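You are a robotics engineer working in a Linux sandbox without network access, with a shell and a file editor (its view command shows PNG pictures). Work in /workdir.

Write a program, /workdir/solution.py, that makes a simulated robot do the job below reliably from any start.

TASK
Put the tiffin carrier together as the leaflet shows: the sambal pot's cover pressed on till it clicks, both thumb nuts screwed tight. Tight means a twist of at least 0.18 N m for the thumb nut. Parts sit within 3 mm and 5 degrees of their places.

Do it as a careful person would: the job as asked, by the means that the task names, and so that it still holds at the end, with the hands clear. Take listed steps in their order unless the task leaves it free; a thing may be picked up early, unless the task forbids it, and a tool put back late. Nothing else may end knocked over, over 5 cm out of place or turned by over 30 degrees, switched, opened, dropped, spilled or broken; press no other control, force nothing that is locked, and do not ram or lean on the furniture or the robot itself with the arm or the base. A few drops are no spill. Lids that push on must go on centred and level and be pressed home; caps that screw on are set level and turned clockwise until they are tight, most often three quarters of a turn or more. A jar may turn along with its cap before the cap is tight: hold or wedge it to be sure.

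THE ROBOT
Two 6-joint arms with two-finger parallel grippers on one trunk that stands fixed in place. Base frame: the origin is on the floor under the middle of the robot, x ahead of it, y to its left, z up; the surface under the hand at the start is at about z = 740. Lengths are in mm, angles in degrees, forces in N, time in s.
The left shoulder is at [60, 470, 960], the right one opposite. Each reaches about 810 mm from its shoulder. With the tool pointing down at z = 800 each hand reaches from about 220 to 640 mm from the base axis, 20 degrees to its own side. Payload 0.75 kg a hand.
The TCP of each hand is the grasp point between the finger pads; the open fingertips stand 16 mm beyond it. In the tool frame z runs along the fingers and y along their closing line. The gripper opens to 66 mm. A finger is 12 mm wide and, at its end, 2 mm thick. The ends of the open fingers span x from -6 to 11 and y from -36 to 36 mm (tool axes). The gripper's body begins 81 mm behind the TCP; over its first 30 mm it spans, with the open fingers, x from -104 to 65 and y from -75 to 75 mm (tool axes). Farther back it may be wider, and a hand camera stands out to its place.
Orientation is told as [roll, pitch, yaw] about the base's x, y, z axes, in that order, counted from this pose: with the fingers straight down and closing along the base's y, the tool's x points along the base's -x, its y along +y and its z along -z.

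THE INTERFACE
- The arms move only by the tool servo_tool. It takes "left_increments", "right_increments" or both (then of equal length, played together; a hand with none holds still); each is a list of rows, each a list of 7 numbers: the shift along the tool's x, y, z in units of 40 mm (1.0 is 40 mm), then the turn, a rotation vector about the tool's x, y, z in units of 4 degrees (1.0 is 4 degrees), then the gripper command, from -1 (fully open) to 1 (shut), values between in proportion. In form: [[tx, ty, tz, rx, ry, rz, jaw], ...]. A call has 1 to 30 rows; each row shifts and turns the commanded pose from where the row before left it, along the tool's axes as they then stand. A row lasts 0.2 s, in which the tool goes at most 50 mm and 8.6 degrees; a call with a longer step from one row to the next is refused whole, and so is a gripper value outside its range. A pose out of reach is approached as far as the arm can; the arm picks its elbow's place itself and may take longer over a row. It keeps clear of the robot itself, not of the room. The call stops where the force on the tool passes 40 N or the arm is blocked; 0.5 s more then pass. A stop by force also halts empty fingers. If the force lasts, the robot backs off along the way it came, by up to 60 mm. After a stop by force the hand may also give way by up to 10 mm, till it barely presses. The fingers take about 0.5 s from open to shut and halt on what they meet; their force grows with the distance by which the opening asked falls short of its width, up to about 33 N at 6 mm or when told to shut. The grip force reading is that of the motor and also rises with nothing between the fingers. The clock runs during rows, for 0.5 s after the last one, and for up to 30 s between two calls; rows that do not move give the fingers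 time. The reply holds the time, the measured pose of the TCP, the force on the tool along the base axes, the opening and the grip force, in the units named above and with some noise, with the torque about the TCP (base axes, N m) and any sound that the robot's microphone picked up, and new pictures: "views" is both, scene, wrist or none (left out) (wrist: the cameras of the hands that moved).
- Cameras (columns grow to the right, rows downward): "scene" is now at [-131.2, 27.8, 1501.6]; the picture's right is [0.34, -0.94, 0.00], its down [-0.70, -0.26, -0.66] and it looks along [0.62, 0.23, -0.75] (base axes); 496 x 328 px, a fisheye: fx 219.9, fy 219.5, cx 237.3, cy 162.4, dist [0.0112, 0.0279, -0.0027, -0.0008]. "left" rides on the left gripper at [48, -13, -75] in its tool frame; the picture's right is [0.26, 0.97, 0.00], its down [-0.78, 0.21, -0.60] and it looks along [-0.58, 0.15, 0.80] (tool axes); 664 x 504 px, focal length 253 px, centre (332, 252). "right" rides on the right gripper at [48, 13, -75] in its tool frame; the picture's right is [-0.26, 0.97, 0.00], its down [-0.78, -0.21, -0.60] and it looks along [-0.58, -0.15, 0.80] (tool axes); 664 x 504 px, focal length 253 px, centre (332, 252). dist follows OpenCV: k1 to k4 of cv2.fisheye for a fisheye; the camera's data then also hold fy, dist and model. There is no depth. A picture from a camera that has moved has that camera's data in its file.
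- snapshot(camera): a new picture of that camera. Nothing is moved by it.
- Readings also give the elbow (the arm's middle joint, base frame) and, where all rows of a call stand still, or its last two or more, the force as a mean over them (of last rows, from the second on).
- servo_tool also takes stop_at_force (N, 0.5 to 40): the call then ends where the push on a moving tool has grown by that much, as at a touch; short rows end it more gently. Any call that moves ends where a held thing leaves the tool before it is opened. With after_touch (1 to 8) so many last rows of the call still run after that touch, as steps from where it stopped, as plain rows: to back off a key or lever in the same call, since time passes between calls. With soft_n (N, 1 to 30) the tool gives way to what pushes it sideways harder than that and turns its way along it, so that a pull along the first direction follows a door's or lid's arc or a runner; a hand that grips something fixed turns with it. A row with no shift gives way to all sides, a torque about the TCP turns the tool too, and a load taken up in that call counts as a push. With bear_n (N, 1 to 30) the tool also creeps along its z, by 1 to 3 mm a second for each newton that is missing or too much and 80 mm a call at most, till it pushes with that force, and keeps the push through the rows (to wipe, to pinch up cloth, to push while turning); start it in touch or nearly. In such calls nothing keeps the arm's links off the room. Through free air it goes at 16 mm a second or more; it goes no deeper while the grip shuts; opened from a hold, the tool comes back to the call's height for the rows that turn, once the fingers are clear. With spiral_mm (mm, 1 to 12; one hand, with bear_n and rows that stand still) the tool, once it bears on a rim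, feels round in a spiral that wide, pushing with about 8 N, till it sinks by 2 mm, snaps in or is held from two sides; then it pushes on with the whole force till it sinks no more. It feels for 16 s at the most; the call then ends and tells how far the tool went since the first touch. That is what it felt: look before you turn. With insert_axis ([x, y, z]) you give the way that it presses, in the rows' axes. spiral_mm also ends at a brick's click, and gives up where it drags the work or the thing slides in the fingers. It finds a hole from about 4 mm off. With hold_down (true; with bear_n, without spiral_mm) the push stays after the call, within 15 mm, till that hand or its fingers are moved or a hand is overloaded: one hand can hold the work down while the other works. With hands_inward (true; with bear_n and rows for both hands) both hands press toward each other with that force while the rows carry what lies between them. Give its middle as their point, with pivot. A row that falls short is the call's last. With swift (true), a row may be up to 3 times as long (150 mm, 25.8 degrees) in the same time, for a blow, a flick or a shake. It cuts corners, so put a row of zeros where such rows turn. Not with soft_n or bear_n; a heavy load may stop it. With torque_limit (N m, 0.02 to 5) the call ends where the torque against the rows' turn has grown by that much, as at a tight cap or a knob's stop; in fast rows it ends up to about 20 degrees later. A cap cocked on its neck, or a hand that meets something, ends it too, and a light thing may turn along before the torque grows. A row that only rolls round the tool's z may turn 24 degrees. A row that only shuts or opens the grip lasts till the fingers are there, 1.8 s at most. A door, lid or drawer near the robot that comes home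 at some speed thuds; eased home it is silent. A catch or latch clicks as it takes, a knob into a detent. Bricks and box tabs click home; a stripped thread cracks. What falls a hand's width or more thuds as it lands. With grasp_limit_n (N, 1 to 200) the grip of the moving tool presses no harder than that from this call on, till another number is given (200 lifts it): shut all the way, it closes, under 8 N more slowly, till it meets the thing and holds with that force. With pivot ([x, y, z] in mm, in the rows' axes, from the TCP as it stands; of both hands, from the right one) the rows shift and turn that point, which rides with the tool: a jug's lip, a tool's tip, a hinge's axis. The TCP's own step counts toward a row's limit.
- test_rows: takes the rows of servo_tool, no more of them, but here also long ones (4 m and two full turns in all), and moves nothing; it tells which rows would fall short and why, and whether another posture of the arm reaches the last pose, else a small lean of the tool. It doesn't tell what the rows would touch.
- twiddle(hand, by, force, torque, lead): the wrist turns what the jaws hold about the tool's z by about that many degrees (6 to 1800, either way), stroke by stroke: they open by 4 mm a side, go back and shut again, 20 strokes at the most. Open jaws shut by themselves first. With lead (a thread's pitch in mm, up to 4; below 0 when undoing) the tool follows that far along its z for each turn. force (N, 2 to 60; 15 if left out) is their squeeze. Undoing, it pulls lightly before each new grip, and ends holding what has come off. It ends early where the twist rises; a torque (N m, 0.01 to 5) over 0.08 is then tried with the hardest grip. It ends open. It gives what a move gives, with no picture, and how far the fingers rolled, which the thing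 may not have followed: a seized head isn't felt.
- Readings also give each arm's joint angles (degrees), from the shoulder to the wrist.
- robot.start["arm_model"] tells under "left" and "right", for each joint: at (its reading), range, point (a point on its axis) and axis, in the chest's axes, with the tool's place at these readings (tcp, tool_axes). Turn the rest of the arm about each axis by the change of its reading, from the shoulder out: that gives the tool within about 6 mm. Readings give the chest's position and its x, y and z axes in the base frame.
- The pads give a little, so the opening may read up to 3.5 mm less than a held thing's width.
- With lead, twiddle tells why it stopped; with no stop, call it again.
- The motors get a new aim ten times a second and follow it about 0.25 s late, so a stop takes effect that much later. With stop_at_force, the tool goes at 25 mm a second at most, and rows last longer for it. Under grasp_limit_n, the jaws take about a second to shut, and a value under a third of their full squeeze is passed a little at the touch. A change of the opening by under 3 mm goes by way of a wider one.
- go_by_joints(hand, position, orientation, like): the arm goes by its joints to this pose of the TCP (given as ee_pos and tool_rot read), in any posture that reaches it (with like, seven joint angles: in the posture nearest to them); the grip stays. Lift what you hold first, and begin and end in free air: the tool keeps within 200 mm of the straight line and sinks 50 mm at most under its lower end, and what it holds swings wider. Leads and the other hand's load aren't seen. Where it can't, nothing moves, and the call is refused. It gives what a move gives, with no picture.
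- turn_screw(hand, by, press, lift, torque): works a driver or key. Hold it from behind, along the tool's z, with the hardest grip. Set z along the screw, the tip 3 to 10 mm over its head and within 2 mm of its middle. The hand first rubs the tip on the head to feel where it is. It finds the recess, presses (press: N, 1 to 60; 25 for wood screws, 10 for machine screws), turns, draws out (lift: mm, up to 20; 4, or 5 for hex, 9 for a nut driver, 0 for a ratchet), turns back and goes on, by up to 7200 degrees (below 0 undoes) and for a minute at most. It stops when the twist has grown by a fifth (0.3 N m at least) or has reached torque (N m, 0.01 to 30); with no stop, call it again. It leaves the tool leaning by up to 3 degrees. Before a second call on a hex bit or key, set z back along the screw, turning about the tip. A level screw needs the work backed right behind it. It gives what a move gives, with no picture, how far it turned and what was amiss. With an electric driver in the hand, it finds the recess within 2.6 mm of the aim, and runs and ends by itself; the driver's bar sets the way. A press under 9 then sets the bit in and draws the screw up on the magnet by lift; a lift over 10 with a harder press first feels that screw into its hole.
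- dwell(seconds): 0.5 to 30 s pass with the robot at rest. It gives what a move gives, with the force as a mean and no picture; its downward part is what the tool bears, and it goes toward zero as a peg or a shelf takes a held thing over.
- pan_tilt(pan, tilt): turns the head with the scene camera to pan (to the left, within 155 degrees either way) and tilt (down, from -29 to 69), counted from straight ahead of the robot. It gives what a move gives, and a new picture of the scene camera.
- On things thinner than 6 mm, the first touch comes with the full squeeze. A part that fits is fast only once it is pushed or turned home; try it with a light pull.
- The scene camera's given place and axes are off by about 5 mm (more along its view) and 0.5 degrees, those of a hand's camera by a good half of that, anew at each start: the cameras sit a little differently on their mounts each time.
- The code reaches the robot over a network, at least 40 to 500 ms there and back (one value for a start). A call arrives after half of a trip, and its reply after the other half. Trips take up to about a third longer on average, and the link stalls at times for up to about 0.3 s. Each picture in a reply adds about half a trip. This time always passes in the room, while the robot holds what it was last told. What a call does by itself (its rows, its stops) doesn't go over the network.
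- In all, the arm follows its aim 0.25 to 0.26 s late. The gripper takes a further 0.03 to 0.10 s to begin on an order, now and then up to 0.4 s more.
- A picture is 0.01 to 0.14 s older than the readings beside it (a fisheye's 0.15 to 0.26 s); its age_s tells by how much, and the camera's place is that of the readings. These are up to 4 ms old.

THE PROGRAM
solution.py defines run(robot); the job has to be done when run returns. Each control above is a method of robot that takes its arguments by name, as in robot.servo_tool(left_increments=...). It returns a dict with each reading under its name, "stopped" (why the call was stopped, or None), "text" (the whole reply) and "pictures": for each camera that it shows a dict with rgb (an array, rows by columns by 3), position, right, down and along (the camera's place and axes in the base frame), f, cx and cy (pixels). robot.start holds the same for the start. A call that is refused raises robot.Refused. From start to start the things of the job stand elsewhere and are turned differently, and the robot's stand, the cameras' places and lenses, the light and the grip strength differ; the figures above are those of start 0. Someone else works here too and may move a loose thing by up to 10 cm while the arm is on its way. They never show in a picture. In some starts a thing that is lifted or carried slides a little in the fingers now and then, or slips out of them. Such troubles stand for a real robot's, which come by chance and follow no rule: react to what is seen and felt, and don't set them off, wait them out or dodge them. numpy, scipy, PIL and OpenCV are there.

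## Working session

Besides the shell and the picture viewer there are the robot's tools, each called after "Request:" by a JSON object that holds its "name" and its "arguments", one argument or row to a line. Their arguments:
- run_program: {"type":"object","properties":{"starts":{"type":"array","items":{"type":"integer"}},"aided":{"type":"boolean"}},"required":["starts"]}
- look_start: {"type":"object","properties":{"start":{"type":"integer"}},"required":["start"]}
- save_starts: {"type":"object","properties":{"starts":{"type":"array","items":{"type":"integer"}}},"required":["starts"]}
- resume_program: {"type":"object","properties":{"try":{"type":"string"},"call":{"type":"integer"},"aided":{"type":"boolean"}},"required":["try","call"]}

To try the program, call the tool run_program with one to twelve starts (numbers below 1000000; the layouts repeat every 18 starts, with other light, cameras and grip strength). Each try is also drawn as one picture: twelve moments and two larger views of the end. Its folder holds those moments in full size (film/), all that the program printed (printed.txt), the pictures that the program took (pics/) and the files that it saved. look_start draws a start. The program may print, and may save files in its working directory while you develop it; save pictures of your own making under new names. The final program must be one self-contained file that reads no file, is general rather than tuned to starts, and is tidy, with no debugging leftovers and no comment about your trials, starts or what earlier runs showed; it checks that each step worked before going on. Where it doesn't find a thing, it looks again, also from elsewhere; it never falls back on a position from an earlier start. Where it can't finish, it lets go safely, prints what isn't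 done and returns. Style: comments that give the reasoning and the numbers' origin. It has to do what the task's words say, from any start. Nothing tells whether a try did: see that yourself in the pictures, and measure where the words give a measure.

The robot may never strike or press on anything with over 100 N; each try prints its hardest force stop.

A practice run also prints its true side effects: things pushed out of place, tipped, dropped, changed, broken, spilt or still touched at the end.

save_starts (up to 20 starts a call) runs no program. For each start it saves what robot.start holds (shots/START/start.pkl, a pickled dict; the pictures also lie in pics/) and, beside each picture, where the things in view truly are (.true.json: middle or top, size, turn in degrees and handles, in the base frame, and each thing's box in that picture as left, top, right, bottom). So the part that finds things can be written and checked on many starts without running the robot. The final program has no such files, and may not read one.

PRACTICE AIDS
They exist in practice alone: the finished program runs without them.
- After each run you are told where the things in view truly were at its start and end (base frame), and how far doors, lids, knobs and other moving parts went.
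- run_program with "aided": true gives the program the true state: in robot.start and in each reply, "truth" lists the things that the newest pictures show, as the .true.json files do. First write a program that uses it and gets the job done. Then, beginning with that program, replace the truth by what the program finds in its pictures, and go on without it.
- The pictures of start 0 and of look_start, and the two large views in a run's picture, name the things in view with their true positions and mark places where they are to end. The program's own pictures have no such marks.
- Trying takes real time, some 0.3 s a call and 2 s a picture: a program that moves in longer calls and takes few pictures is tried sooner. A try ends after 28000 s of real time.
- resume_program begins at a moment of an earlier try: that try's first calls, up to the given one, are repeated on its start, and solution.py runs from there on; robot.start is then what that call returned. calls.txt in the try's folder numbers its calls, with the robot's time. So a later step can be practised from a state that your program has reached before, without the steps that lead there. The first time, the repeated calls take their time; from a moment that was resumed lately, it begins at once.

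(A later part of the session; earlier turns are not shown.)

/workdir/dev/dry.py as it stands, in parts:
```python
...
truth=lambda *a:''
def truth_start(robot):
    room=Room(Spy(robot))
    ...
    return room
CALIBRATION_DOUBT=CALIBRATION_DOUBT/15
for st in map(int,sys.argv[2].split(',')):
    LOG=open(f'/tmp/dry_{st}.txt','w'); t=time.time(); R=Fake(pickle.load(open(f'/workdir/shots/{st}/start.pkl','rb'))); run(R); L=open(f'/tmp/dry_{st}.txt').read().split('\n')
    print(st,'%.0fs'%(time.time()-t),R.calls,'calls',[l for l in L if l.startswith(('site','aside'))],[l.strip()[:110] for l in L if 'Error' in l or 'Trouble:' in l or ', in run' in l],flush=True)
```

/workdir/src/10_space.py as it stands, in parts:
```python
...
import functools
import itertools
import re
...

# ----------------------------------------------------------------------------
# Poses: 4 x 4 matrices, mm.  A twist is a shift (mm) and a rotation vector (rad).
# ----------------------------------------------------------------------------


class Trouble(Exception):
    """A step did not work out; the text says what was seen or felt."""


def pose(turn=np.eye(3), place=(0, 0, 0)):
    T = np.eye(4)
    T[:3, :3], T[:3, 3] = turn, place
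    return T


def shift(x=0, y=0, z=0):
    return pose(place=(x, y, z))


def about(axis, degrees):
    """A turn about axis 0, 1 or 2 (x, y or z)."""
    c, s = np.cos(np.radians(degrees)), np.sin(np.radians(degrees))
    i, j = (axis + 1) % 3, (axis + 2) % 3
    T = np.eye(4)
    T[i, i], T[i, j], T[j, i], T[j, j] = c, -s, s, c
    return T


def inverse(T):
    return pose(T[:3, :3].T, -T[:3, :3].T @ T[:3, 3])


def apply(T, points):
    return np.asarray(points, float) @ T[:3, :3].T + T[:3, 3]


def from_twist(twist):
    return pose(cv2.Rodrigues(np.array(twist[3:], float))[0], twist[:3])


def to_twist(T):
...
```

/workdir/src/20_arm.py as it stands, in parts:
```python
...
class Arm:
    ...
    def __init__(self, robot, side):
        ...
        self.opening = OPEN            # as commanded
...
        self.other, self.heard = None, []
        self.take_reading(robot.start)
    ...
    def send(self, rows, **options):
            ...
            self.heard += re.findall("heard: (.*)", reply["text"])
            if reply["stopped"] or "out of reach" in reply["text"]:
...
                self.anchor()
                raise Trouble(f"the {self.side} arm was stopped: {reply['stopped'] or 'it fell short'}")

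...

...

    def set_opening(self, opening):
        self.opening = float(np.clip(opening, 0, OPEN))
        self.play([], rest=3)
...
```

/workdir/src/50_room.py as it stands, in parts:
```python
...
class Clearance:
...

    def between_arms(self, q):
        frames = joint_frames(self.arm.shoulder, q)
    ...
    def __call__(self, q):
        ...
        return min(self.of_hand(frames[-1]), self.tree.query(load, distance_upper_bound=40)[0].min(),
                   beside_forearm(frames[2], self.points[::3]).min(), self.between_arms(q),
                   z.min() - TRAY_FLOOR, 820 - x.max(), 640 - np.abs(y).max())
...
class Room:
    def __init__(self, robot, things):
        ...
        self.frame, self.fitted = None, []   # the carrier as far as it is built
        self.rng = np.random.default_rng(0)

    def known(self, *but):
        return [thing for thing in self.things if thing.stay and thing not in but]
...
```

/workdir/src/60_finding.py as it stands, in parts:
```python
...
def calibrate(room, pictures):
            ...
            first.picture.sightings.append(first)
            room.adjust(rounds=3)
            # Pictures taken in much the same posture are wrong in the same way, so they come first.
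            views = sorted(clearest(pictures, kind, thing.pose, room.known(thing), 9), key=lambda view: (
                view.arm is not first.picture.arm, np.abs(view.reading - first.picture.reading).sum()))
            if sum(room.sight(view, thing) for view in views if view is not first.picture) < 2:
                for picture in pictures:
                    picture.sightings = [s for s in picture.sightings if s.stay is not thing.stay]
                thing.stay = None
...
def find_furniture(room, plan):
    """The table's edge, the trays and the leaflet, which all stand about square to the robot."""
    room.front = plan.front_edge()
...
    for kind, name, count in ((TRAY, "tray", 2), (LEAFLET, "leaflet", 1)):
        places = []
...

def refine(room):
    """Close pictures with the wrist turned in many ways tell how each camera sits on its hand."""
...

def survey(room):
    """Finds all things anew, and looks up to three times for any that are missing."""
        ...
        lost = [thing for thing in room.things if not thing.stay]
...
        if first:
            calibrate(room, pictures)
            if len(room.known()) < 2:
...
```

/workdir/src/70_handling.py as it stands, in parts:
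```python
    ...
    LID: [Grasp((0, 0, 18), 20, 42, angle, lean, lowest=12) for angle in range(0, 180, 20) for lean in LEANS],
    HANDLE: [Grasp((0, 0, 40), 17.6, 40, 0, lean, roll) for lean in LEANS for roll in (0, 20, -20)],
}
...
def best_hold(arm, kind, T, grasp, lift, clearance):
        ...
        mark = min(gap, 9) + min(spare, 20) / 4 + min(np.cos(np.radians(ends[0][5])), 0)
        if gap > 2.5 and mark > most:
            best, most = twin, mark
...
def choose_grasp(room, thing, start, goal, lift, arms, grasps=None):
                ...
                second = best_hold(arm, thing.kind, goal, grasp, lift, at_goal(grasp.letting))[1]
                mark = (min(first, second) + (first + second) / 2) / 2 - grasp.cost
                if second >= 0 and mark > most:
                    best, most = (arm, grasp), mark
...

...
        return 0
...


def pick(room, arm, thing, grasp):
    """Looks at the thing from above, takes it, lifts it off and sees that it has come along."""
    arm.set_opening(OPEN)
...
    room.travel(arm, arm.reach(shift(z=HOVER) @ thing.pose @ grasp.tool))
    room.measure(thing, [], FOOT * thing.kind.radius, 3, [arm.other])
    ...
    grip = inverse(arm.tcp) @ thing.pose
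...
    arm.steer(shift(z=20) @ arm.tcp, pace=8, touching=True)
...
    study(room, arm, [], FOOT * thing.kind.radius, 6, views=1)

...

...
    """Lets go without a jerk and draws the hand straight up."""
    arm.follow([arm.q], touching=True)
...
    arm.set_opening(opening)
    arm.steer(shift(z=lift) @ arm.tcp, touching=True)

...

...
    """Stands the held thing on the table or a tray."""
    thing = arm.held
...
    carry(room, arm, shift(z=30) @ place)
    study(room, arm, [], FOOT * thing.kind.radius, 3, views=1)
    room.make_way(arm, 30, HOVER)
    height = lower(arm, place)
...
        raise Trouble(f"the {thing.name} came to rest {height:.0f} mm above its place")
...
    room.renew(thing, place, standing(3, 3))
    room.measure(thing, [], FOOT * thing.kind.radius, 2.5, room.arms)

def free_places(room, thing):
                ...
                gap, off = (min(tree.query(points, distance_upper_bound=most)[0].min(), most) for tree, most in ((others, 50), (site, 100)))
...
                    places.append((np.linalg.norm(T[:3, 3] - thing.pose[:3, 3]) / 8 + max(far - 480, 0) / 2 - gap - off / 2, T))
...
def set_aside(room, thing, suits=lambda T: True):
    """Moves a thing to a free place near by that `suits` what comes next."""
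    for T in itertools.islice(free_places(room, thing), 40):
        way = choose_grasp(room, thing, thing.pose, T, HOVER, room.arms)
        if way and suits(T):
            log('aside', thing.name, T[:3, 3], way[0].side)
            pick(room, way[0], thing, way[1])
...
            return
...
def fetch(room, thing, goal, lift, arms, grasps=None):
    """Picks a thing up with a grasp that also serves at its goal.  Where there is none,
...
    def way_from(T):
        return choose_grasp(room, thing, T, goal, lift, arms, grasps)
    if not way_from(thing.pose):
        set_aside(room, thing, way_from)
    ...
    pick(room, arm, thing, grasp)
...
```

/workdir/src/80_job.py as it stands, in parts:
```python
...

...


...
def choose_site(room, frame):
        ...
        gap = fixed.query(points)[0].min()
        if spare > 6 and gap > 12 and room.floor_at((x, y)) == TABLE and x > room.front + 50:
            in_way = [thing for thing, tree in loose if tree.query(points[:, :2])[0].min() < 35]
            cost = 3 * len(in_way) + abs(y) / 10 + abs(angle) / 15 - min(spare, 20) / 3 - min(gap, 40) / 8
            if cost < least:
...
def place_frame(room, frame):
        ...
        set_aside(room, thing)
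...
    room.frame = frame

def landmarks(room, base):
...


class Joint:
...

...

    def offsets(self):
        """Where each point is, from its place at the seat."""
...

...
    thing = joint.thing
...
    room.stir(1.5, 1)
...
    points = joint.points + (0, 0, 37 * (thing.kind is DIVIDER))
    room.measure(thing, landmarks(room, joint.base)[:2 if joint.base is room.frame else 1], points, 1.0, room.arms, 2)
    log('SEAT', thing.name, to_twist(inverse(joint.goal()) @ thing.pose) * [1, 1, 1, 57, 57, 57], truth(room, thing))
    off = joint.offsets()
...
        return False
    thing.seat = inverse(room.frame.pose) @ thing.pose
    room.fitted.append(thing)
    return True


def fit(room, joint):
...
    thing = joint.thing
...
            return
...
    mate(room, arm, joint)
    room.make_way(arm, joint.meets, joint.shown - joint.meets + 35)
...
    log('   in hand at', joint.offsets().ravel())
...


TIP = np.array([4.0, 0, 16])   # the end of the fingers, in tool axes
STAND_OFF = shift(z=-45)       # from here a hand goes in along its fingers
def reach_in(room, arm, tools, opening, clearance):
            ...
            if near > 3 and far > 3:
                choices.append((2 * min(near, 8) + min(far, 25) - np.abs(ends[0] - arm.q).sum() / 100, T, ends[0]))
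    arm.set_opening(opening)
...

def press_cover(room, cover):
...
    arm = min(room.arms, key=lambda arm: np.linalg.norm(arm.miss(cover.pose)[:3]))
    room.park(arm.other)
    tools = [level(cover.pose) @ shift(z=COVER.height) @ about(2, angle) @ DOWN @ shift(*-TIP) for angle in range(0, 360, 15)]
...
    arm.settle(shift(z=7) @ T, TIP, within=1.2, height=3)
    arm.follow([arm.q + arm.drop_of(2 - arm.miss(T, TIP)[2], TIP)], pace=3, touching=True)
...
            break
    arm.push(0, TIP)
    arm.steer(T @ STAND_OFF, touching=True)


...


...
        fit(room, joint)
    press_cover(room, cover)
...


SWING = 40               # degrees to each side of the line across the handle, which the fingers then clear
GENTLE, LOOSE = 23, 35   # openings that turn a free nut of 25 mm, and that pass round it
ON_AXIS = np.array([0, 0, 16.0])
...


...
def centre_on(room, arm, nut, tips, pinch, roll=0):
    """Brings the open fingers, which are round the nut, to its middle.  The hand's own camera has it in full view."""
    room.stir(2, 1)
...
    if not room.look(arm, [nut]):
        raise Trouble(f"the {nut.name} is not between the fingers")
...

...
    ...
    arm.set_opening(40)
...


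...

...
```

```bash
cd /workdir; python3 - <<'E'
def sub(f,a,b):
    s=open(f).read(); assert s.count(a)==1,(f,a,s.count(a)); open(f,'w').write(s.replace(a,b))
F='src/60_finding.py'
sub(F,'''    room.front = plan.front_edge()
''','''    room.front = plan.front_edge()
    room.things = [thing for thing in room.things if thing.kind in GRASPS]
''')
sub(F,'''        pictures = look_around(room)
        if room.front is None:
''','''        pictures, first = look_around(room), room.front is None
        if first:
''')
sub(F,'''        room.adjust(rounds=3)
        for picture in pictures:
            picture.shelve()
''','''        room.adjust(rounds=3)
        if first:
            refine(room)
            find_furniture(room, Plan(pictures, 3))
        for picture in pictures:
            picture.shelve()
''')
s=open(F).read(); i=s.index("def survey(room)"); j=s.index("def refine(room)")
s=s[:i]+s[j:]+"\n\n"+s[i:j].rstrip()+"\n"; open(F,'w').write(s)

A='src/20_arm.py'
sub(A,'''        self.held = self.grip = None   # the thing in the hand and its pose in tool axes
''','''        self.held = self.grasp = self.grip = None   # the thing in the hand, how it is held, its pose in tool axes
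''')
sub(A,'''            if reply["stopped"] or "out of reach" in reply["text"]:
                self.anchor()
''','''            if reply["stopped"] or "out of reach" in reply["text"]:
                if self.held and "left the tool" in reply["text"]:
                    self.let_go()
                self.anchor()
''')
sub(A,'''    def set_opening(self, opening):
''','''    def let_go(self):
        """Notes that the held thing is no longer in the hand, and returns it."""
        thing = self.held
        thing.stay = Stay(thing.pose, spread(1.5, 1.5))
        self.held = thing.holder = None
        return thing

    def set_opening(self, opening):
''')
H='src/70_handling.py'
sub(H,'''    room.renew(thing, hold_at(room, arm, thing, thing.pose, grasp, HOVER), spread((2, 2, 0.5), (0.5, 0.5, 1.5)))
''','''    room.renew(thing, *room.footing(thing.kind, hold_at(room, arm, thing, thing.pose, grasp, HOVER), 2, 1.5))
''')
sub(H,'''    arm.held, arm.grip, thing.holder = thing, shift(y=-apply(grip, grasp.point)[1]) @ grip, arm
    arm.steer(shift(z=20) @ arm.tcp, pace=8, touching=True)
    arm.steer(shift(z=HOVER) @ tool, touching=True)
''','''    arm.held, arm.grasp, arm.grip, thing.holder = thing, grasp, shift(y=-apply(grip, grasp.point)[1]) @ grip, arm
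    if thing in room.fitted:
        room.fitted.remove(thing)
    arm.steer(shift(z=20) @ arm.tcp, pace=8, touching=True)
    arm.steer(shift(z=max(HOVER - 20, to_clear_rods(room, thing))) @ arm.tcp, touching=True)
''')
sub(H,'''def pick(room, arm, thing, grasp):
''','''def to_clear_rods(room, thing):
    """How far a thing has to rise till it is free of the carrier's rods; 0 if it is not near them."""
    if room.frame in (None, thing):
        return 0
    points = apply(inverse(room.frame.pose) @ thing.pose, thing.kind.points)
    near = np.hypot(np.abs(points[:, 0]) - ROD_X, points[:, 1]) < 14
    return np.max(ROD_TOP + 15 - points[near, 2], initial=0)


def pick(room, arm, thing, grasp):
''')
sub(H,'''    thing = arm.held
    arm.follow([arm.q], touching=True)
    T = thing.pose
    arm.set_opening(opening)
    arm.held = thing.holder = None
    room.renew(thing, T, spread(1.5, 1.5))
    arm.steer''','''    arm.follow([arm.q], touching=True)
    arm.let_go()
    arm.set_opening(opening)
    arm.steer''')
sub(H,"def release(room, arm, opening, lift):","def release(arm, opening, lift):")
sub(H,'''def set_down(room, arm, grasp, place):
    """Stands the held thing on the table or a tray."""
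    thing = arm.held
    place = hold_at(room, arm, thing, place, grasp, HOVER)
    carry(room, arm, shift(z=30) @ place)
    study(room, arm, [], FOOT * thing.kind.radius, 3, views=1)
    room.make_way(arm, 30, HOVER)
    height = lower(arm, place)
    release(room, arm, grasp.letting, HOVER)
    if height > 4:
        raise Trouble(f"the {thing.name} came to rest {height:.0f} mm above its place")
    room.renew(thing, place, standing(3, 3))
''','''def set_down(room, arm, place):
    """Stands the held thing on the table or a tray."""
    thing = arm.held
    place = hold_at(room, arm, thing, place, arm.grasp, HOVER)
    carry(room, arm, shift(z=30) @ place)
    study(room, arm, [], FOOT * thing.kind.radius, 3, views=1)
    room.make_way(arm, 30, HOVER)
    height = lower(arm, place)
    if height > 6:
        raise Trouble(f"the {thing.name} came to rest {height:.0f} mm above its place")
    release(arm, arm.grasp.letting, HOVER)
    room.renew(thing, place, standing(3, 3))
''')
sub(H,"if gap > 10 and off > 40 and room.bears(points):","if gap > 10 and off > 40 and points[:, 0].min() > room.front + 15:")
sub(H,"set_down(room, *way, T)","set_down(room, way[0], T)")
sub(H,'''    it is first put down elsewhere.  Returns the arm, the grasp and the goal's twin for it."""
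    def way_from(T):
        return choose_grasp(room, thing, T, goal, lift, arms, grasps)
''','''    it is first put down elsewhere.  Returns the arm, and the twin of the goal that suits it."""
    def way_from(T):
        return choose_grasp(room, thing, T, goal, lift, arms, grasps)
''')
sub(H,"return arm, grasp, hold_at(room, arm, thing, goal, grasp, lift)","return arm, hold_at(room, arm, thing, goal, grasp, lift)")

J='src/80_job.py'
sub(J,"room.floor_at((x, y)) == TABLE and room.bears(points):","room.floor_at((x, y)) == TABLE and x > room.front + 50:")
sub(J,'''    arm, grasp, goal = fetch(room, frame, room.site, HOVER, room.arms)
    set_down(room, arm, grasp, goal)
''','''    set_down(room, *fetch(room, frame, room.site, HOVER, room.arms))
''')
sub(J,'''    """The carrier's uppermost big part, which shows well, and then `base`, which it helps to find."""
    big = [thing for thing in room.fitted if thing.kind.radius > 70 and thing.kind is not HANDLE]
    return list(dict.fromkeys([*big[-1:], base]))
''','''    """The carrier's uppermost big part, and then `base`, which it helps to find."""
    return list(dict.fromkeys([*room.top(), base]))
''')
s=open(J).read()
i=s.index("def check_seat"); j=s.index("TIP = np.array")
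s=s[:i]+'''def is_seated(room, joint):
    """Measures the thing where it should now be.  If it is there, it counts as part of the carrier."""
    thing = joint.thing
    if thing in room.fitted:
        room.fitted.remove(thing)
    room.stir(1.5, 1)
    doubt = spread((0.6 if thing.kind is DIVIDER else 2, 2, 2), 1.5)   # the divider's ends are hidden in their slots
    thing.stay = Stay(inverse(room.frame.pose) @ joint.goal(), doubt, room.frame.stay)
    points = joint.points + (0, 0, 37 * (thing.kind is DIVIDER))
    room.measure(thing, landmarks(room, joint.base)[:2 if joint.base is room.frame else 1], points, 1.0, room.arms, 2)
    log('SEAT', thing.name, to_twist(inverse(joint.goal()) @ thing.pose) * [1, 1, 1, 57, 57, 57], truth(room, thing))
    off = joint.offsets()
    if np.hypot(*off[:, :2].T).max() > 5.5 or off[:, 2].max() > 2.5 or tilt(thing.pose) > 5:
        return False
    thing.seat = inverse(room.frame.pose) @ thing.pose
    room.fitted.append(thing)
    return True


def fit(room, joint):
    """Puts a thing into its place in the carrier, unless an earlier try has left it there."""
    thing = joint.thing
    thing.hints = [joint.goal()]
    if np.linalg.norm((thing.pose - joint.goal())[:3, 3]) < 5:
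        joint.turn_like(min(twins(thing.kind, joint.goal()), key=lambda twin: np.abs(twin - thing.pose).sum()))
        if is_seated(room, joint):
            return
    arm, goal = fetch(room, thing, joint.goal(), joint.shown + 20, room.arms)
    joint.turn_like(goal)
    mate(room, arm, joint)
    room.make_way(arm, joint.meets, joint.shown - joint.meets + 35)
    height = lower(arm, joint.goal())
    log('   in hand at', joint.offsets().ravel())
    if height > 5:
        raise Trouble(f"the {thing.name} sticks {height:.0f} mm above its place")
    release(arm, arm.grasp.letting, joint.shown + 25)
    if not is_seated(room, joint):
        raise Trouble(f"the {thing.name} does not sit in its place")


'''+s[j:]
i=s.index("def press_cover"); j=s.index("SWING = 40")
s=s[:i]+'''def press_cover(room, cover):
    """Presses on the cover's middle with two fingertips, harder and harder, till it snaps."""
    arm = min(room.arms, key=lambda arm: np.linalg.norm(arm.miss(cover.pose)[:3]))
    room.park(arm.other)
    tools = [level(cover.pose) @ shift(z=COVER.height) @ about(2, angle) @ DOWN @ shift(*-TIP) for angle in range(0, 360, 15)]
    around = room.shapes(*[thing for thing in room.things if thing.kind in (POT, COVER)])
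    T = reach_in(room, arm, tools, 20, Clearance(arm, 20, around, arm.other))
    arm.settle(shift(z=7) @ T, TIP, within=1.2, height=3)
    arm.follow([arm.q + arm.drop_of(2 - arm.miss(T, TIP)[2], TIP)], pace=3, touching=True)
    for newtons in (8, 14, 20, 26, 32):
        arm.push(newtons, TIP)
        log('press', newtons, arm.miss(T, TIP), arm.reply[arm.side + '_wrist_force'], arm.heard)
        if newtons >= 14 and has_snapped(room):
            break
    arm.push(0, TIP)
    arm.steer(T @ STAND_OFF, touching=True)


def has_snapped(room):
    return any(re.search("snap|click", sound) for arm in room.arms for sound in arm.heard)


def close_pot(room, cover, pot):
    """Loose, the cover rests 23.5 mm above the pot's foot; it snaps down by 1.2 mm."""
    joint = Joint(cover, pot, shift(z=23.5), CENTRE, 6.5, 25, 0.3)
    if cover not in room.fitted:
        fit(room, joint)
    press_cover(room, cover)
    joint.seat = shift(z=-1.2) @ joint.seat
    if not is_seated(room, joint) or not has_snapped(room):
        raise Trouble(f"the {cover.name} has not clicked home")


'''+s[j:]
i=s.index("def start_nut")
s=s[:i]+'''def go_round(room, arm, nut):
    """Brings the open fingers down on both sides of a nut that is on its rod."""
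    tool = round_nut(arm, room.frame, nut.pose[:3, 3], nut.seat[2, 3] + 4)
    arm.set_opening(40)
    room.travel(arm, arm.reach(tool @ STAND_OFF))
    arm.settle(tool @ shift(z=-20), ON_AXIS, within=1.2, height=3)
    arm.steer(tool, ON_AXIS, touching=True)


def start_nut(room, nut, x):
    """Sets a nut on the rod at this x and runs it down to within a turn of the handle."""
    frame = room.frame
    joint = Joint(nut, frame, shift(x, 0, ROD_TOP - 4.4), CENTRE, 4.4, 24, 0.4)
    nut.hints = [joint.goal(), joint.goal(-5)]
    arms = [arm for arm in room.arms if upright_spare(arm, joint.goal()) > 2]
    if np.linalg.norm((nut.pose - joint.goal(-2))[:3, 3]) < 7:
        arm = max(room.arms, key=lambda arm: upright_spare(arm, joint.goal()))
        nut.seat = shift(x, 0, np.clip(nut.pose[2, 3] - TABLE, NUT_SEAT, joint.seat[2, 3]))
        go_round(room, arm, nut)
    else:
        arm, _ = fetch(room, nut, joint.goal(), 30, arms, GRASPS[NUT][:2])
        joint.turn_like(round_nut(arm, frame, joint.goal()[:3, 3], ROD_TOP) @ DOWN)
        mate(room, arm, joint)
        lower(arm, joint.goal())
        log('   NUT at', joint.offsets().ravel(), np.round(arm.q), truth(room, nut))
        release(arm, LOOSE, 0)
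        nut.seat = joint.seat
    room.park(arm.other)
    centre_on(room, arm, nut, nut.seat[2, 3] + 1, ON_AXIS)
    middle = arm.reading[5]
    for stroke in range(int((nut.seat[2, 3] - NUT_SEAT - 0.7) / PITCH * 180 / SWING)):
        arm.wind((LOOSE, middle - SWING), (GENTLE, middle + SWING))
        log('   stroke', stroke, 'twist %.3f' % arm.twist, arm.width, arm.reply[arm.side + '_finger_force'])
        if arm.twist > 0.22:   # twice the wrist's friction: the nut has come down on the handle
            break
    arm.wind((LOOSE, middle))
    arm.steer(arm.tcp @ STAND_OFF, touching=True)
    joint.seat = shift(x, 0, NUT_SEAT + 1)
    if not is_seated(room, joint):
        raise Trouble(f"the {nut.name} has not run down its rod")


def wrist_friction(arm):
    """The twist that the wrist reads when it turns clockwise with nothing in the fingers."""
    start, twists = arm.command[5], []
    for step in range(1, 7):
        arm.wind((LOOSE, start + 4 * step))
        twists.append(arm.twist)
    return np.mean(twists[1:])


def turn_nut(room, arm, nut, friction, span, step, enough):
    """One stroke with the hardest grip, in steps, till the nut resists with `enough` N m.
    Returns the greatest twist that it took, as a mean of two readings in small steps."""
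    # A long stroke has to turn about the nut's axis; a short one holds best in the pads' middle.
    pinch, tips = (ON_AXIS, 4) if span > SWING else (ON_AXIS + (3, 0, 0), 3)
    centre_on(room, arm, nut, NUT_SEAT + tips, pinch, -span / 2)
    start, twists, most = arm.command[5], [0], 0
    arm.wind((0, start))
    for angle in range(step, span + 1, step):
        arm.wind((0, start + angle))
        twists.append(arm.twist - friction)
        most = max(most, twists[-1] if span > SWING else np.mean(twists[-2:]))
        if most > enough:
            break
    log('   turn', arm.side, ' '.join('%.2f' % t for t in twists[1:]), 'w', arm.width, arm.reply[arm.side + '_finger_force'], truth(room, nut).split('|')[0])
    # The wrist is unwound before the fingers open, or it would fling the carrier round.
    arm.wind((0, arm.reading[5] - DEAD_BAND[5]), (LOOSE, arm.reading[5]), (LOOSE, start))
    return most


def tighten(room, nut, other, aim):
    """Turns a nut till it takes `aim` N m, while the other hand holds the carrier by the other nut."""
    arm = max(room.arms, key=lambda arm: arm.sign * (nut.pose[1, 3] - other.pose[1, 3]))
    go_round(room, arm, nut)
    hold = steady(room, arm.other, other)
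    centre_on(room, arm, nut, NUT_SEAT + 4, ON_AXIS, -SWING)
    friction, twists = wrist_friction(arm), [0]
    log('tighten', arm.side, aim, 'friction %.3f' % friction)
    while max(twists) < SNUG and len(twists) < 20:
        twists.append(turn_nut(room, arm, nut, friction, 2 * SWING, 20, SNUG))
    # Weak fingers slip on the nut just short of the aim; more strokes would then add nothing.
    while SNUG <= max(twists) < aim and sum(twist > TIGHT for twist in twists) < 5 and len(twists) < 32:
        twists.append(turn_nut(room, arm, nut, friction, 30, 3, aim))
    nut.seat[2, 3] = NUT_SEAT
    arm.other.set_opening(40)
    arm.other.steer(hold @ STAND_OFF, touching=True)
    room.park(arm.other)
    arm.steer(arm.tcp @ STAND_OFF, touching=True)
    room.stir(4, 3)
    room.measure(room.top()[0], [], FOOT * 60, 1.5, room.arms)
    log('TIGHTENED', np.round(twists, 2))
    if max(twists) < min(aim, TIGHT + 0.03):
        raise Trouble(f"a {nut.name} has taken only {max(twists):.2f} N m")
'''
s=s.replace('''    def offsets(self):''','''    def turn_like(self, T):
        """Turns the seat to the heading of T, one of its twins."""
        self.seat = self.seat @ about(2, heading(inverse(self.goal()) @ T))

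    def offsets(self):''')
s=s.replace('''NUT_SEAT = 158.5
''','''NUT_SEAT, PITCH = 158.5, 1.0   # the height of a nut that bears on the handle; the rods are M6
CENTRE = [(0, 0, 0)]
''')
s=s.replace('''ON_AXIS = np.array([0, 0, 16.0])
''','''ON_AXIS = np.array([0, 0, 16.0])
# N m: a nut has met the handle; the task's figure; and what is aimed at, since a reading scatters by 0.02.
SNUG, TIGHT, AIM = 0.08, 0.18, 0.26
''')
s=s.replace('''    room.stir(2, 1)
    if not room.look(arm, [nut]):''','''    room.stir(2, 1)
    if nut not in room.fitted:
        nut.stay = Stay(nut.seat, PLAY, room.frame.stay)
    if not room.look(arm, [nut]):''')
open(J,'w').write(s)
open('src/90_run.py','w').write('''

# ----------------------------------------------------------------------------
# The whole job
# ----------------------------------------------------------------------------


def back_off(room, arm):
    """Draws the hand out from among the things: straight up, or back along empty fingers if that is clearer."""
    if not arm.held:
        arm.set_opening(max(arm.opening, arm.width + 8))
    for step in range(8):
        clearance = room.clearance(arm)
        if step > 1 and clearance(arm.q) > 12 and not (arm.held and to_clear_rods(room, arm.held)):
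            return
        ways = [shift(z=25) @ arm.tcp] + [arm.tcp @ shift(z=-25)] * (not arm.held)
        ways = [T for T in ways if arm.reach(T) is not None and T[2, 3] < 1080]
        if not ways:
            return
        arm.steer(max(ways, key=lambda T: clearance(arm.reach(T))), touching=True)


def put_away(room, arm):
    """Stands what is still in the hand at a free place, by feel if it cannot be seen."""
    thing, clearance = arm.held, Clearance(arm, arm.grasp.letting, room.shapes(arm.held))
    for place in free_places(room, thing):
        place, _ = best_hold(arm, thing.kind, place, arm.grasp, HOVER, clearance)
        if place is not None:
            carry(room, arm, shift(z=45) @ place)
            with contextlib.suppress(Trouble):
                study(room, arm, [], FOOT * thing.kind.radius, 3, slid=6, views=1)
            room.park(arm.other)
            lower(arm, place)
            release(arm, arm.grasp.letting, HOVER)
            return
    raise Trouble(f"there is no place to put the {thing.name} down")


def withdraw(room):
    """From whatever state: both hands empty and parked.  A hand that leans is under the other one, so it goes first."""
    for arm in room.arms:
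        arm.anchor()
    for arm in sorted(room.arms, key=lambda arm: (arm.held is not None, -tilt(arm.tcp))):
        if not room.is_parked(arm) or arm.held:
            back_off(room, arm)
            if arm.held:
                put_away(room, arm)
            with contextlib.suppress(Trouble):   # the other hand may be in its way for now
                room.park(arm)
    for arm in room.arms:
        room.park(arm)


def attempt(room, task, needs, action):
    """Does a step.  Whatever goes wrong, the hands withdraw, look at all things anew and begin the step again."""
    for turn in range(6):
        try:
            if turn:
                withdraw(room)
                survey(room)
            missing = [thing.name for thing in needs if not thing.stay]
            if missing:
                raise Trouble(f"the {missing[0]} is not found")
            action()
            log('DONE', task, room.arms[0].reply['t'])
            return True
        except Exception as trouble:
            log('TROUBLE', task, room.arms[0].reply['t'], traceback.format_exc(-4))
            print(f"Trouble with {task}: {trouble}")
    return False


def run(robot):
    frame, lid, handle = Thing("tiffin frame", FRAME), Thing("tiffin lid", LID), Thing("tiffin handle", HANDLE)
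    green, yellow, pink = (Thing(f"{colour} tiffin tier", kind) for colour, kind in zip(("green", "yellow", "pink"), TINTS))
    divider, pot, cover = Thing("tier divider", DIVIDER), Thing("sambal pot", POT), Thing("sambal pot cover", COVER)
    nuts = [Thing("thumb nut", NUT), Thing("thumb nut", NUT)]
    # Big things are looked for first, since they hide the small ones and mimic their edges.
    room = Room(robot, [green, yellow, pink, lid, frame, handle, divider, pot, cover, *nuts])

    def begin():
        withdraw(room)
        survey(room)

    def fitting(joint):
        return f"fitting the {joint.thing.name}", [joint.thing], lambda: fit(room, joint)

    def start_next_nut():
        loose = [nut for nut in nuts if nut not in room.fitted]
        rods = [x for x in (ROD_X, -ROD_X) if all(nut in loose or nut.seat[0, 3] * x < 0 for nut in nuts)]
        pairs = [(nut, x) for nut in loose for x in rods if np.linalg.norm(apply(inverse(frame.pose), nut.pose[:3, 3]) - (x, 0, 162)) < 8]
        start_nut(room, *(pairs or pairing(room, frame.pose, loose, rods)[1])[0])

    def tightening(which, aim):
        return "tightening the nuts", nuts, lambda: tighten(room, *room.fitted[-2:][::which], aim)

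    # The leaflet's order.  The divider stands across the tier's eyes, in slots that begin 31 mm
    # above its seat; the pot stands in a ring 6.6 mm deep.  One nut is brought down first so
    # that the handle lies flat, and so that it holds while the other is tightened.
    steps = [("finding the things", [], begin),
             ("setting up the frame", [frame, *nuts], lambda: place_frame(room, frame)),
             fitting(on_rods(green, frame, 4, 43.5)),
             fitting(Joint(divider, green, shift(z=4.3) @ about(2, 90), [(50, 0, 0), (-50, 0, 0)], 31, 55, 0.6)),
             fitting(on_rods(yellow, frame, 50, 43.5)),
             fitting(on_rods(pink, frame, 96, 43.5)),
             fitting(Joint(pot, pink, shift(z=5.5), CENTRE, 6.6, 40, 0.6)),
             ("closing the sambal pot", [cover], lambda: close_pot(room, cover, pot)),
             fitting(on_rods(lid, frame, 141.5, 7)),
             fitting(on_rods(handle, frame, 153.5, 0)),
             ("starting the first nut", nuts, start_next_nut),
             ("starting the second nut", nuts, start_next_nut),
             tightening(-1, SNUG), tightening(1, AIM), tightening(-1, AIM)]
    while steps and attempt(room, *steps[0]):
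        steps.pop(0)
    attempt(room, "clearing the hands", [], lambda: withdraw(room))
    print("Not done: " + ", ".join(dict.fromkeys(step[0] for step in steps)) if steps else "The tiffin carrier is put together.")
''')
sub('src/10_space.py',"import functools\n","import contextlib\nimport functools\n")
E
cat > dev/main.py <<'E'
import traceback
_run=run; _Room=Room; _attempt=attempt
def print(*a,**k):
    import builtins
    if k or not os.path.exists('log.txt'): builtins.print(*a,**k)
    else: log('PRINT',*a); builtins.print(*[str(x)[:110] for x in a])
def truth(room,thing):
    T=[t for t in room.robot.truth.values() if t['name']==thing.name or t['name'].endswith(' '+thing.name)]; c=apply(thing.pose,(0,0,thing.kind.height/2))
    if not T: return '| est %s yaw %.1f tilt %.1f'%(c.round(1),heading(thing.pose),tilt(thing.pose))
    t=min(T,key=lambda t:np.linalg.norm(c-t['centre']))
    return 'true %s yaw %s tilt %s | est %s yaw %.1f tilt %.1f'%(t['centre'],t['yaw'],t['tilt'],c.round(1),heading(thing.pose),tilt(thing.pose))
def attempt(room,task,needs,action):
    r=_attempt(room,task,needs,action); log('CALL',room.robot.n,'cpu %.0f'%time.process_time()); return r
def run(robot): _run(Spy(robot))
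E
python3 dev/build.py dev/aid.py dev/main.py; python3 -m py_compile solution.py; sed -n 1,60p src/80_job.py | head -5; grep -n "left the tool" runs/*/text.txt | head -2 | cut -c1-300
```

```text
# ----------------------------------------------------------------------------
# The leaflet's steps
# ----------------------------------------------------------------------------
runs/016_start2/text.txt:615:615 servo_tool t: 1108.5 | left_ee_pos: [391.0, 15.0, 911.0] | left_tool_rot: [-50.5, 32.9, -23.2] | left_wrist_force: [2.0, -1.3, 1.9] | left_ft_torque: [0.09, -0.02, 0.11] | left_grip_width: 0.0 | left_finger_force: 14.5 | left_joint angles: [36.8, 53.8, 0.0, 50.1, 56.
runs/016_start4/text.txt:784:784 servo_tool t: 1336.4 | left_ee_pos: [311.9, 69.1, 865.6] | left_tool_rot: [-35.7, 40.4, 36.8] | left_wrist_force: [-0.8, -0.5, -0.6] | left_ft_torque: [0.0, -0.03, 0.06] | left_grip_width: 0.0 | left_finger_force: 21.3 | left_joint angles: [42.6, 21.7, 0.0, 117.7, 86
```

```bash
cd /workdir; python3 - <<'E'
s=open('dev/dry.py').read()
i=s.index("def truth_start(robot)"); j=s.index("CALIBRATION_DOUBT=")
s=s[:i]+'''FRONT=[268,215,272,218,220,222,220,272,225,230,228,230,230,230,230,230,230,230]
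def survey(room):
    if room.front: raise SystemExit
    room.front=FRONT[st]
    for t in LAY[st]:
        th=next((th for th in room.things if th.name==t['name'] and not th.stay),None)
        if not th: th=Thing(t['name'],KINDS[t['name']]); room.things.append(th)
        th.stay=Stay(truepose(t),spread(.5,.5))
has_snapped=lambda room:True
Arm.twist=property(lambda a:.1+.3*(a.opening==0))
'''+s[j:]
s=s.replace("run(R); L=","go(R); L=").replace("for st in map(int","def go(R):\n    try: run(R)\n    except SystemExit: pass\nimport builtins; print=log\nfor st in map(int").replace("    print(st,'%.0fs'","    builtins.print(st,'%.0fs'").replace("or 'Trouble:' in l or ', in run' in l","or l.startswith(('Trouble','Not done','The tif'))")
open('dev/dry.py','w').write(s)
E
(timeout 560 python3 dev/dry.py dev/main.py 10,0,13 > /tmp/o1 2>&1 & timeout 560 python3 dev/dry.py dev/main.py 5,14,1 > /tmp/o2 2>&1; wait); cat /tmp/o1 /tmp/o2
```

```text
Traceback (most recent call last):
  File "<string>", line 2150, in attempt
  File "<string>", line 2168, in begin
  File "<string>", line 2128, in withdraw
  File "<string>", line 195, in anchor
  File "<string>", line 2225, in g
TypeError: log() got an unexpected keyword argument 'file'

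During handling of the above exception, another exception occurred:

Traceback (most recent call last):
  File "/workdir/dev/dry.py", line 55, in <module>
    LOG=open(f'/tmp/dry_{st}.txt','w'); t=time.time(); R=Fake(pickle.load(open(f'/workdir/shots/{st}/start.pkl','rb'))); go(R); L=open(f'/tmp/dry_{st}.txt').read().split('\n')
                                                                                                                         ~~^^^
  File "/workdir/dev/dry.py", line 51, in go
    try: run(R)
         ~~~^^^
  File "<string>", line 2306, in run
  File "<string>", line 2199, in run
  File "<string>", line 2305, in attempt
  File "<string>", line 2154, in attempt
  File "<string>", line 2207, in log
TypeError: log() got an unexpected keyword argument 'file'
Traceback (most recent call last):
  File "<string>", line 2150, in attempt
  File "<string>", line 2168, in begin
  File "<string>", line 2128, in withdraw
  File "<string>", line 195, in anchor
  File "<string>", line 2225, in g
TypeError: log() got an unexpected keyword argument 'file'

During handling of the above exception, another exception occurred:

Traceback (most recent call last):
  File "/workdir/dev/dry.py", line 55, in <module>
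    LOG=open(f'/tmp/dry_{st}.txt','w'); t=time.time(); R=Fake(pickle.load(open(f'/workdir/shots/{st}/start.pkl','rb'))); go(R); L=open(f'/tmp/dry_{st}.txt').read().split('\n')
                                                                                                                         ~~^^^
  File "/workdir/dev/dry.py", line 51, in go
    try: run(R)
         ~~~^^^
  File "<string>", line 2306, in run
  File "<string>", line 2199, in run
  File "<string>", line 2305, in attempt
  File "<string>", line 2154, in attempt
  File "<string>", line 2207, in log
TypeError: log() got an unexpected keyword argument 'file'
```

```bash
cd /workdir; sed -i 's/^import builtins; print=log$/import builtins\ndef print(*a,**k): builtins.print(*a,**k) if k else log(*a)/' dev/dry.py
(timeout 560 python3 dev/dry.py dev/main.py 10,0,13 > /tmp/o1 2>&1 & timeout 560 python3 dev/dry.py dev/main.py 5,14,1 > /tmp/o2 2>&1; wait); cat /tmp/o1 /tmp/o2
```

```text
10 109s 314 calls ["site [380.  20. 740.] 45.0 ['sambal pot']", 'aside sambal pot [280.  90. 740.] left', 'aside thumb nut [280. -75. 740.] right'] ['Trouble: there is no clear way for the right arm', 'Trouble with starting the first nut: there is no clear way for the right arm']
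0 99s 472 calls ['site [330.   0. 740.] 35.0 []'] ['The tiffin carrier is put together.']
13 50s 213 calls ['site [330.  40. 740.] 14.999999999999998 []'] ['Trouble: the right hand has no room at the carrier', 'Trouble with closing the sambal pot: the right hand has no room at the carrier']
5 55s 248 calls ["site [330.  70. 740.] 35.0 ['thumb nut']", 'aside thumb nut [490. 315. 744.] left'] ['Trouble: the right hand has no room at the carrier', 'Trouble with closing the sambal pot: the right hand has no room at the carrier']
14 104s 491 calls ["site [330.   0. 740.] 35.0 ['thumb nut']", 'aside thumb nut [400. 255. 744.] left'] ['The tiffin carrier is put together.']
1 101s 495 calls ["site [350.   0. 740.] -45.0 ['sambal pot']", 'aside sambal pot [460. 225. 744.] left'] ['The tiffin carrier is put together.']
```

```bash
cd /workdir; grep -v "look\|view\|measured" /tmp/dry_10.txt | tail -22 | cut -c1-200; python3 - <<'E'
import pickle
L=pickle.load(open('/tmp/layouts.pkl','rb'))
for k in (10,5): print(k,[(t['name'][:12],t['centre'],t['yaw']) for t in L[k]])
E
```

```text
pick tiffin handle right miss [ 0. -0. -0.  0.  0.  0.] [ 16.  45. -15. -11.  48.  41.]
   width 17.6 0.0
   settled [-0.   -0.   -0.01 -0.    0.    0.  ]
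   entered [ 0.35  0.55  6.99  0.58 -0.36  0.  ]
   ARM [-0.64 -0.15 -7.79 -0.63 -0.15 -6.18]
   SEEN [-0.64 -0.15 -7.79 -0.63 -0.15 -6.18]
   lower [-0.  0.  3. -0. -0.  0.] [-1.0, -0.3, -0.2] 17.6
   in hand at [ 0. -0. -3.  0. -0. -3.]
SEAT tiffin handle [0. 0. 0. 0. 0. 0.] 
DONE fitting the tiffin handle 0.0
CALL 413 cpu 72
aside thumb nut [280. -75. 740.] right
TROUBLE starting the first nut 0.0 Traceback (most recent call last):
  File "<string>", line 1723, in set_aside
  File "/workdir/dev/dry.py", line 33, in pick
    def pick(room,arm,thing,grasp): WIDTH[0]=grasp.width; return _pick(room,arm,thing,grasp)
                                                                 ~~~~~^^^^^^^^^^^^^^^^^^^^^^
  File "<string>", line 1590, in pick
  File "<string>", line 1090, in travel
Trouble: there is no clear way for the right arm

Trouble with starting the first nut: there is no clear way for the right arm
10 [('tiffin frame', [451.0, 9.0, 824.0], -87.0), ('green tiffin', [343.0, 406.0, 769.0], 178.0), ('yellow tiffi', [509.0, 401.0, 769.0], -86.0), ('pink tiffin ', [467.0, -179.0, 769.0], -87.0), ('tier divider', [377.0, 251.0, 762.0], -86.0), ('sambal pot', [298.0, 63.0, 755.0], 178.0), ('tiffin lid', [395.0, -355.0, 757.0], -180.0), ('tiffin handl', [601.0, -340.0, 769.0], 162.0), ('sambal pot c', [578.0, 60.0, 746.0], 131.0), ('thumb nut', [272.0, -6.0, 748.0], 147.0), ('black tier t', [441.0, 336.0, 747.0], -86.0), ('black lid tr', [450.0, -280.0, 745.0], -90.0), ('tiffin leafl', [730.0, 10.0, 873.0], -90.0), ('thumb nut', [513.0, -461.0, 748.0], -26.0)]
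5 [('tiffin frame', [453.0, 127.0, 824.0], -86.0), ('green tiffin', [361.0, 456.0, 769.0], -81.0), ('yellow tiffi', [522.0, 450.0, 769.0], -79.0), ('pink tiffin ', [365.0, -78.0, 769.0], -176.0), ('tier divider', [384.0, 318.0, 762.0], -81.0), ('sambal pot', [379.0, 271.0, 759.0], -30.0), ('tiffin lid', [375.0, -238.0, 757.0], -176.0), ('tiffin handl', [713.0, -198.0, 766.0], -59.0), ('sambal pot c', [514.0, -94.0, 750.0], -174.0), ('thumb nut', [347.0, 127.0, 748.0], 131.0), ('thumb nut', [471.0, -36.0, 752.0], 123.0), ('black tier t', [442.0, 407.0, 747.0], -81.0), ('black lid tr', [425.0, -160.0, 745.0], -86.0), ('tiffin leafl', [726.0, 120.0, 873.0], -90.0)]
```

```bash
cd /workdir; python3 - <<'E'
def sub(f,a,b):
    s=open(f).read(); assert s.count(a)==1,(f,a,s.count(a)); open(f,'w').write(s.replace(a,b))
J='src/80_job.py'
sub(J,'''    arm = min(room.arms, key=lambda arm: np.linalg.norm(arm.miss(cover.pose)[:3]))
''','''    arm = max(room.arms, key=lambda arm: upright_spare(arm, cover.pose))
''')
sub(J,'''    tools = [level(cover.pose) @ shift(z=COVER.height) @ about(2, angle) @ DOWN @ shift(*-TIP) for angle in range(0, 360, 15)]
''','''    tools = [level(cover.pose) @ shift(z=COVER.height) @ about(2, angle) @ about(1, lean) @ DOWN @ shift(*-TIP)
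             for angle in range(0, 360, 15) for lean in LEANS[:3]]
''')
sub(J,"choices.append((2 * min(near, 8) + min(far, 25) - np.abs(ends[0] - arm.q).sum() / 100, T, ends[0]))",
"choices.append((2 * min(near, 8) + min(far, 25) - tilt(T) / 30 - np.abs(ends[0] - arm.q).sum() / 100, T, ends[0]))")
sub(J,'''            in_way = [thing for thing, tree in loose if tree.query(points[:, :2])[0].min() < 35]
''','''            # A nut is taken last, with the hand upright beside the whole carrier, so it needs more room.
            in_way = [thing for thing, tree in loose if tree.query(points[:, :2])[0].min() < (60 if thing.kind is NUT else 35)]
''')
R='src/50_room.py'
sub(R,'''    def between_arms(self, q):''','''    def of_forearm(self, q):
        return beside_forearm(joint_frames(self.arm.shoulder, q)[2], self.points[::3]).min()

    def between_arms(self, q):''')
sub(R,"beside_forearm(frames[2], self.points[::3]).min(), self.between_arms(q),","self.of_forearm(q), self.between_arms(q),")
sub(R,'''        self.rng = np.random.default_rng(0)
''','''        self.rng = np.random.default_rng(0)
        self.failures = 0      # of the present step; with each, chance has more say in the choice of a grasp
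''')
H='src/70_handling.py'
sub(H,"        if gap > 2.5 and mark > most:","        if gap > 2.5 and mark > most and clearance.of_forearm(ends[0]) > 5:")
sub(H,'''                mark = (min(first, second) + (first + second) / 2) / 2 - grasp.cost
''','''                mark = (min(first, second) + (first + second) / 2) / 2 - grasp.cost - room.failures * room.rng.random()
''')
sub('src/90_run.py','''    for turn in range(6):
        try:
            if turn:
''','''    for room.failures in range(6):
        try:
            if room.failures:
''')
E
cat > /tmp/d5.py <<'E'
import sys; sys.argv=['x','dev/main.py','']
src=open('/workdir/dev/dry.py').read(); exec(src[:src.index('for st in map(int')])
st=5; room=Room(Spy(Fake(pickle.load(open('/workdir/shots/5/start.pkl','rb')))),[]); survey(room)
h=named(room,'handle')[0]; arm=room.arms[1]
for lean in (30,-30,42,-42,50,-50,60,-60):
  for roll in (0,20,-20,35,-35,50,-50):
    g=Grasp((0,0,40),17.6,40,0,lean,roll); C=Clearance(arm,40,room.shapes())
    for tw in twins(HANDLE,h.pose)[:1]:
        T=tw@g.tool; e=[arm.reach(T,2),arm.reach(shift(z=70)@T,2)]
        if e[0] is not None: builtins.print(lean,roll,e[0].round(),e[1],'%.1f'%min(C.of_hand(shift(z=u)@T) for u in (0,25,60)))
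E
python3 /tmp/d5.py
```

```text
-30 50 [ 31.  64. -36. -70.  32. 157.] [ 30.77  55.77 -33.83 -61.7   34.39 146.7 ] 1.7
```

```bash
cd /workdir; sed -i 's/for lean in (30,-30,42,-42,50,-50,60,-60)/for lean in (0,15,-15,30,-30)/; s/for roll in (0,20,-20,35,-35,50,-50)/for roll in (30,35,40,45,50,55,60,65)/' /tmp/d5.py; python3 /tmp/d5.py; grep -A14 '"right"' <(python3 -c "
import pickle,json
s=pickle.load(open('/workdir/shots/5/start.pkl','rb'));print(json.dumps(s['arm_model']['right'])[:1500])") | head -0;  python3 -c "
import pickle,json
s=pickle.load(open('/workdir/shots/5/start.pkl','rb'));print(json.dumps(s['arm_model']['right'])[:1200])"
```

```text
0 40 [ 20.  63. -43.  13.  31.  70.] [ 20.27  56.51 -43.81  11.13  38.32  72.97] 4.5
0 45 [ 20.  61. -36.  21.  22.  62.] [ 20.02  53.69 -35.81  16.33  28.64  67.77] 3.7
0 50 [ 20.  60. -30.  38.  14.  46.] [ 19.77  51.94 -29.62  25.74  20.09  58.37] 3.0
15 50 [ 15.  65. -40.  57.  33.  26.] [ 14.57  57.18 -39.    49.47  37.01  35.16] 2.7
15 55 [ 14.  64. -35.  71.  30.  10.] [ 14.26  55.86 -33.52  62.02  32.6   21.41] 0.8
15 60 [ 14.  64. -32.  87.  30.  -6.] [ 13.98  55.31 -29.31  76.67  30.4    5.69] 0.1
15 65 [ 14.  64. -30. 101.  31. -21.] [ 13.73  55.39 -26.14  91.67  30.48 -10.31] -0.3
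-15 35 [ 26.  66. -49. -19.  39. 101.] [ 25.81  59.76 -51.4  -16.54  46.83  97.14] 5.3
-15 40 [ 26.  62. -41. -24.  29. 107.] [ 25.68  55.72 -41.33 -19.76  36.3  101.99] 4.5
-15 45 [ 26.  60. -34. -33.  21. 117.] [ 25.56  53.16 -33.91 -25.06  27.09 108.68] 3.7
-30 45 [ 31.  65. -41. -58.  36. 143.] [ 30.77  57.48 -39.66 -51.56  39.44 134.03] 3.3
-30 50 [ 31.  64. -36. -70.  32. 157.] [ 30.77  55.77 -33.83 -61.7   34.39 146.7 ] 1.7
{"at": [54.78, 30.18, 0.0, 53.79, 0.1, 97.44, 54.32], "range": [[-175.0, 175.0], [-104.0, 70.0], [0.0, 0.0], [2.0, 178.0], [-175.0, 175.0], [-105.0, 126.0], [-175.0, 175.0]], "point": [[60.0, -470.0, -48.1], [60.0, -470.0, 0.0], [60.0, -470.0, 0.0], [176.7, -304.7, 229.4], [291.4, -142.3, 250.4], [348.8, -61.0, 260.9], [347.1, -63.0, 156.2]], "axis": [[0.0, 0.0, 1.0], [-0.8169, 0.5768, 0.0], [0.0, 0.0, 0.0], [-0.8169, 0.5768, 0.0], [0.5736, 0.8124, 0.1051], [-0.817, 0.5766, 0.0017], [-0.0155, -0.0191, -0.9997]], "slides": [false, false, false, false, false, false, false], "tcp": [345.7, -64.8, 61.2], "tool_axes": [[-0.9999, -0.0073, 0.0149], [-0.0076, 0.9998, -0.019], [-0.0147, -0.0191, -0.9997]]}
```

```bash
cd /workdir; sed -i 's/for lean in LEANS for roll in (0, 20, -20)\]/for lean in LEANS for roll in (0, 20, -20, 40, -40)]/' src/70_handling.py
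(timeout 560 python3 dev/dry.py dev/main.py 10,13 > /tmp/o1 2>&1 & timeout 560 python3 dev/dry.py dev/main.py 5,9 > /tmp/o2 2>&1; wait); cat /tmp/o1 /tmp/o2; python3 dev/build.py dev/aid.py dev/main.py
```

```text
10 92s 328 calls ["site [330.   0. 740.] 35.0 ['sambal pot', 'thumb nut']", 'aside sambal pot [280. 105. 740.] left', 'aside thumb nut [ 370. -240.  744.] right'] ['Trouble: there is no place to move the thumb nut to', 'Trouble with starting the first nut: there is no place to move the thumb nut to']
13 106s 506 calls ['site [330.  40. 740.] 14.999999999999998 []', 'aside thumb nut [520. 345. 744.] left', 'aside thumb nut [490. 270. 744.] left'] ['The tiffin carrier is put together.']
5 95s 515 calls ["site [330.  70. 740.] 35.0 ['thumb nut']", 'aside thumb nut [490. 315. 744.] left', 'aside thumb nut [ 385. -120.  744.] right'] ['The tiffin carrier is put together.']
9 121s 517 calls ["site [330.   0. 740.] 35.0 ['thumb nut']", 'aside thumb nut [ 460. -225.  744.] right', 'aside thumb nut [445. 210. 744.] left'] ['The tiffin carrier is put together.']
```

```bash
cd /workdir; python3 - <<'E'
def sub(f,a,b):
    s=open(f).read(); assert s.count(a)==1,(f,a,s.count(a)); open(f,'w').write(s.replace(a,b))
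H='src/70_handling.py'
sub(H,'''    for T in itertools.islice(free_places(room, thing), 40):
        way = choose_grasp(room, thing, thing.pose, T, HOVER, room.arms)
        if way and suits(T):
''','''    for T in itertools.islice(filter(suits, free_places(room, thing)), 60):
        way = choose_grasp(room, thing, thing.pose, T, HOVER, room.arms)
        if way:
''')
E
(timeout 560 python3 dev/dry.py dev/main.py 10 > /tmp/o1 2>&1 & timeout 560 python3 dev/dry.py dev/main.py 12 > /tmp/o2 2>&1; wait); cat /tmp/o1 /tmp/o2; python3 dev/build.py dev/aid.py dev/main.py
```

```text
10 108s 328 calls ["site [330.   0. 740.] 35.0 ['sambal pot', 'thumb nut']", 'aside sambal pot [280. 105. 740.] left', 'aside thumb nut [ 370. -240.  744.] right'] ['Trouble: there is no place to move the thumb nut to', 'Trouble with starting the first nut: there is no place to move the thumb nut to']
12 119s 531 calls ['site [330.   0. 740.] 35.0 []', 'aside sambal pot [ 460. -255.  744.] right', 'aside thumb nut [ 505. -330.  744.] right', 'aside thumb nut [445. 195. 744.] left'] ['The tiffin carrier is put together.']
```

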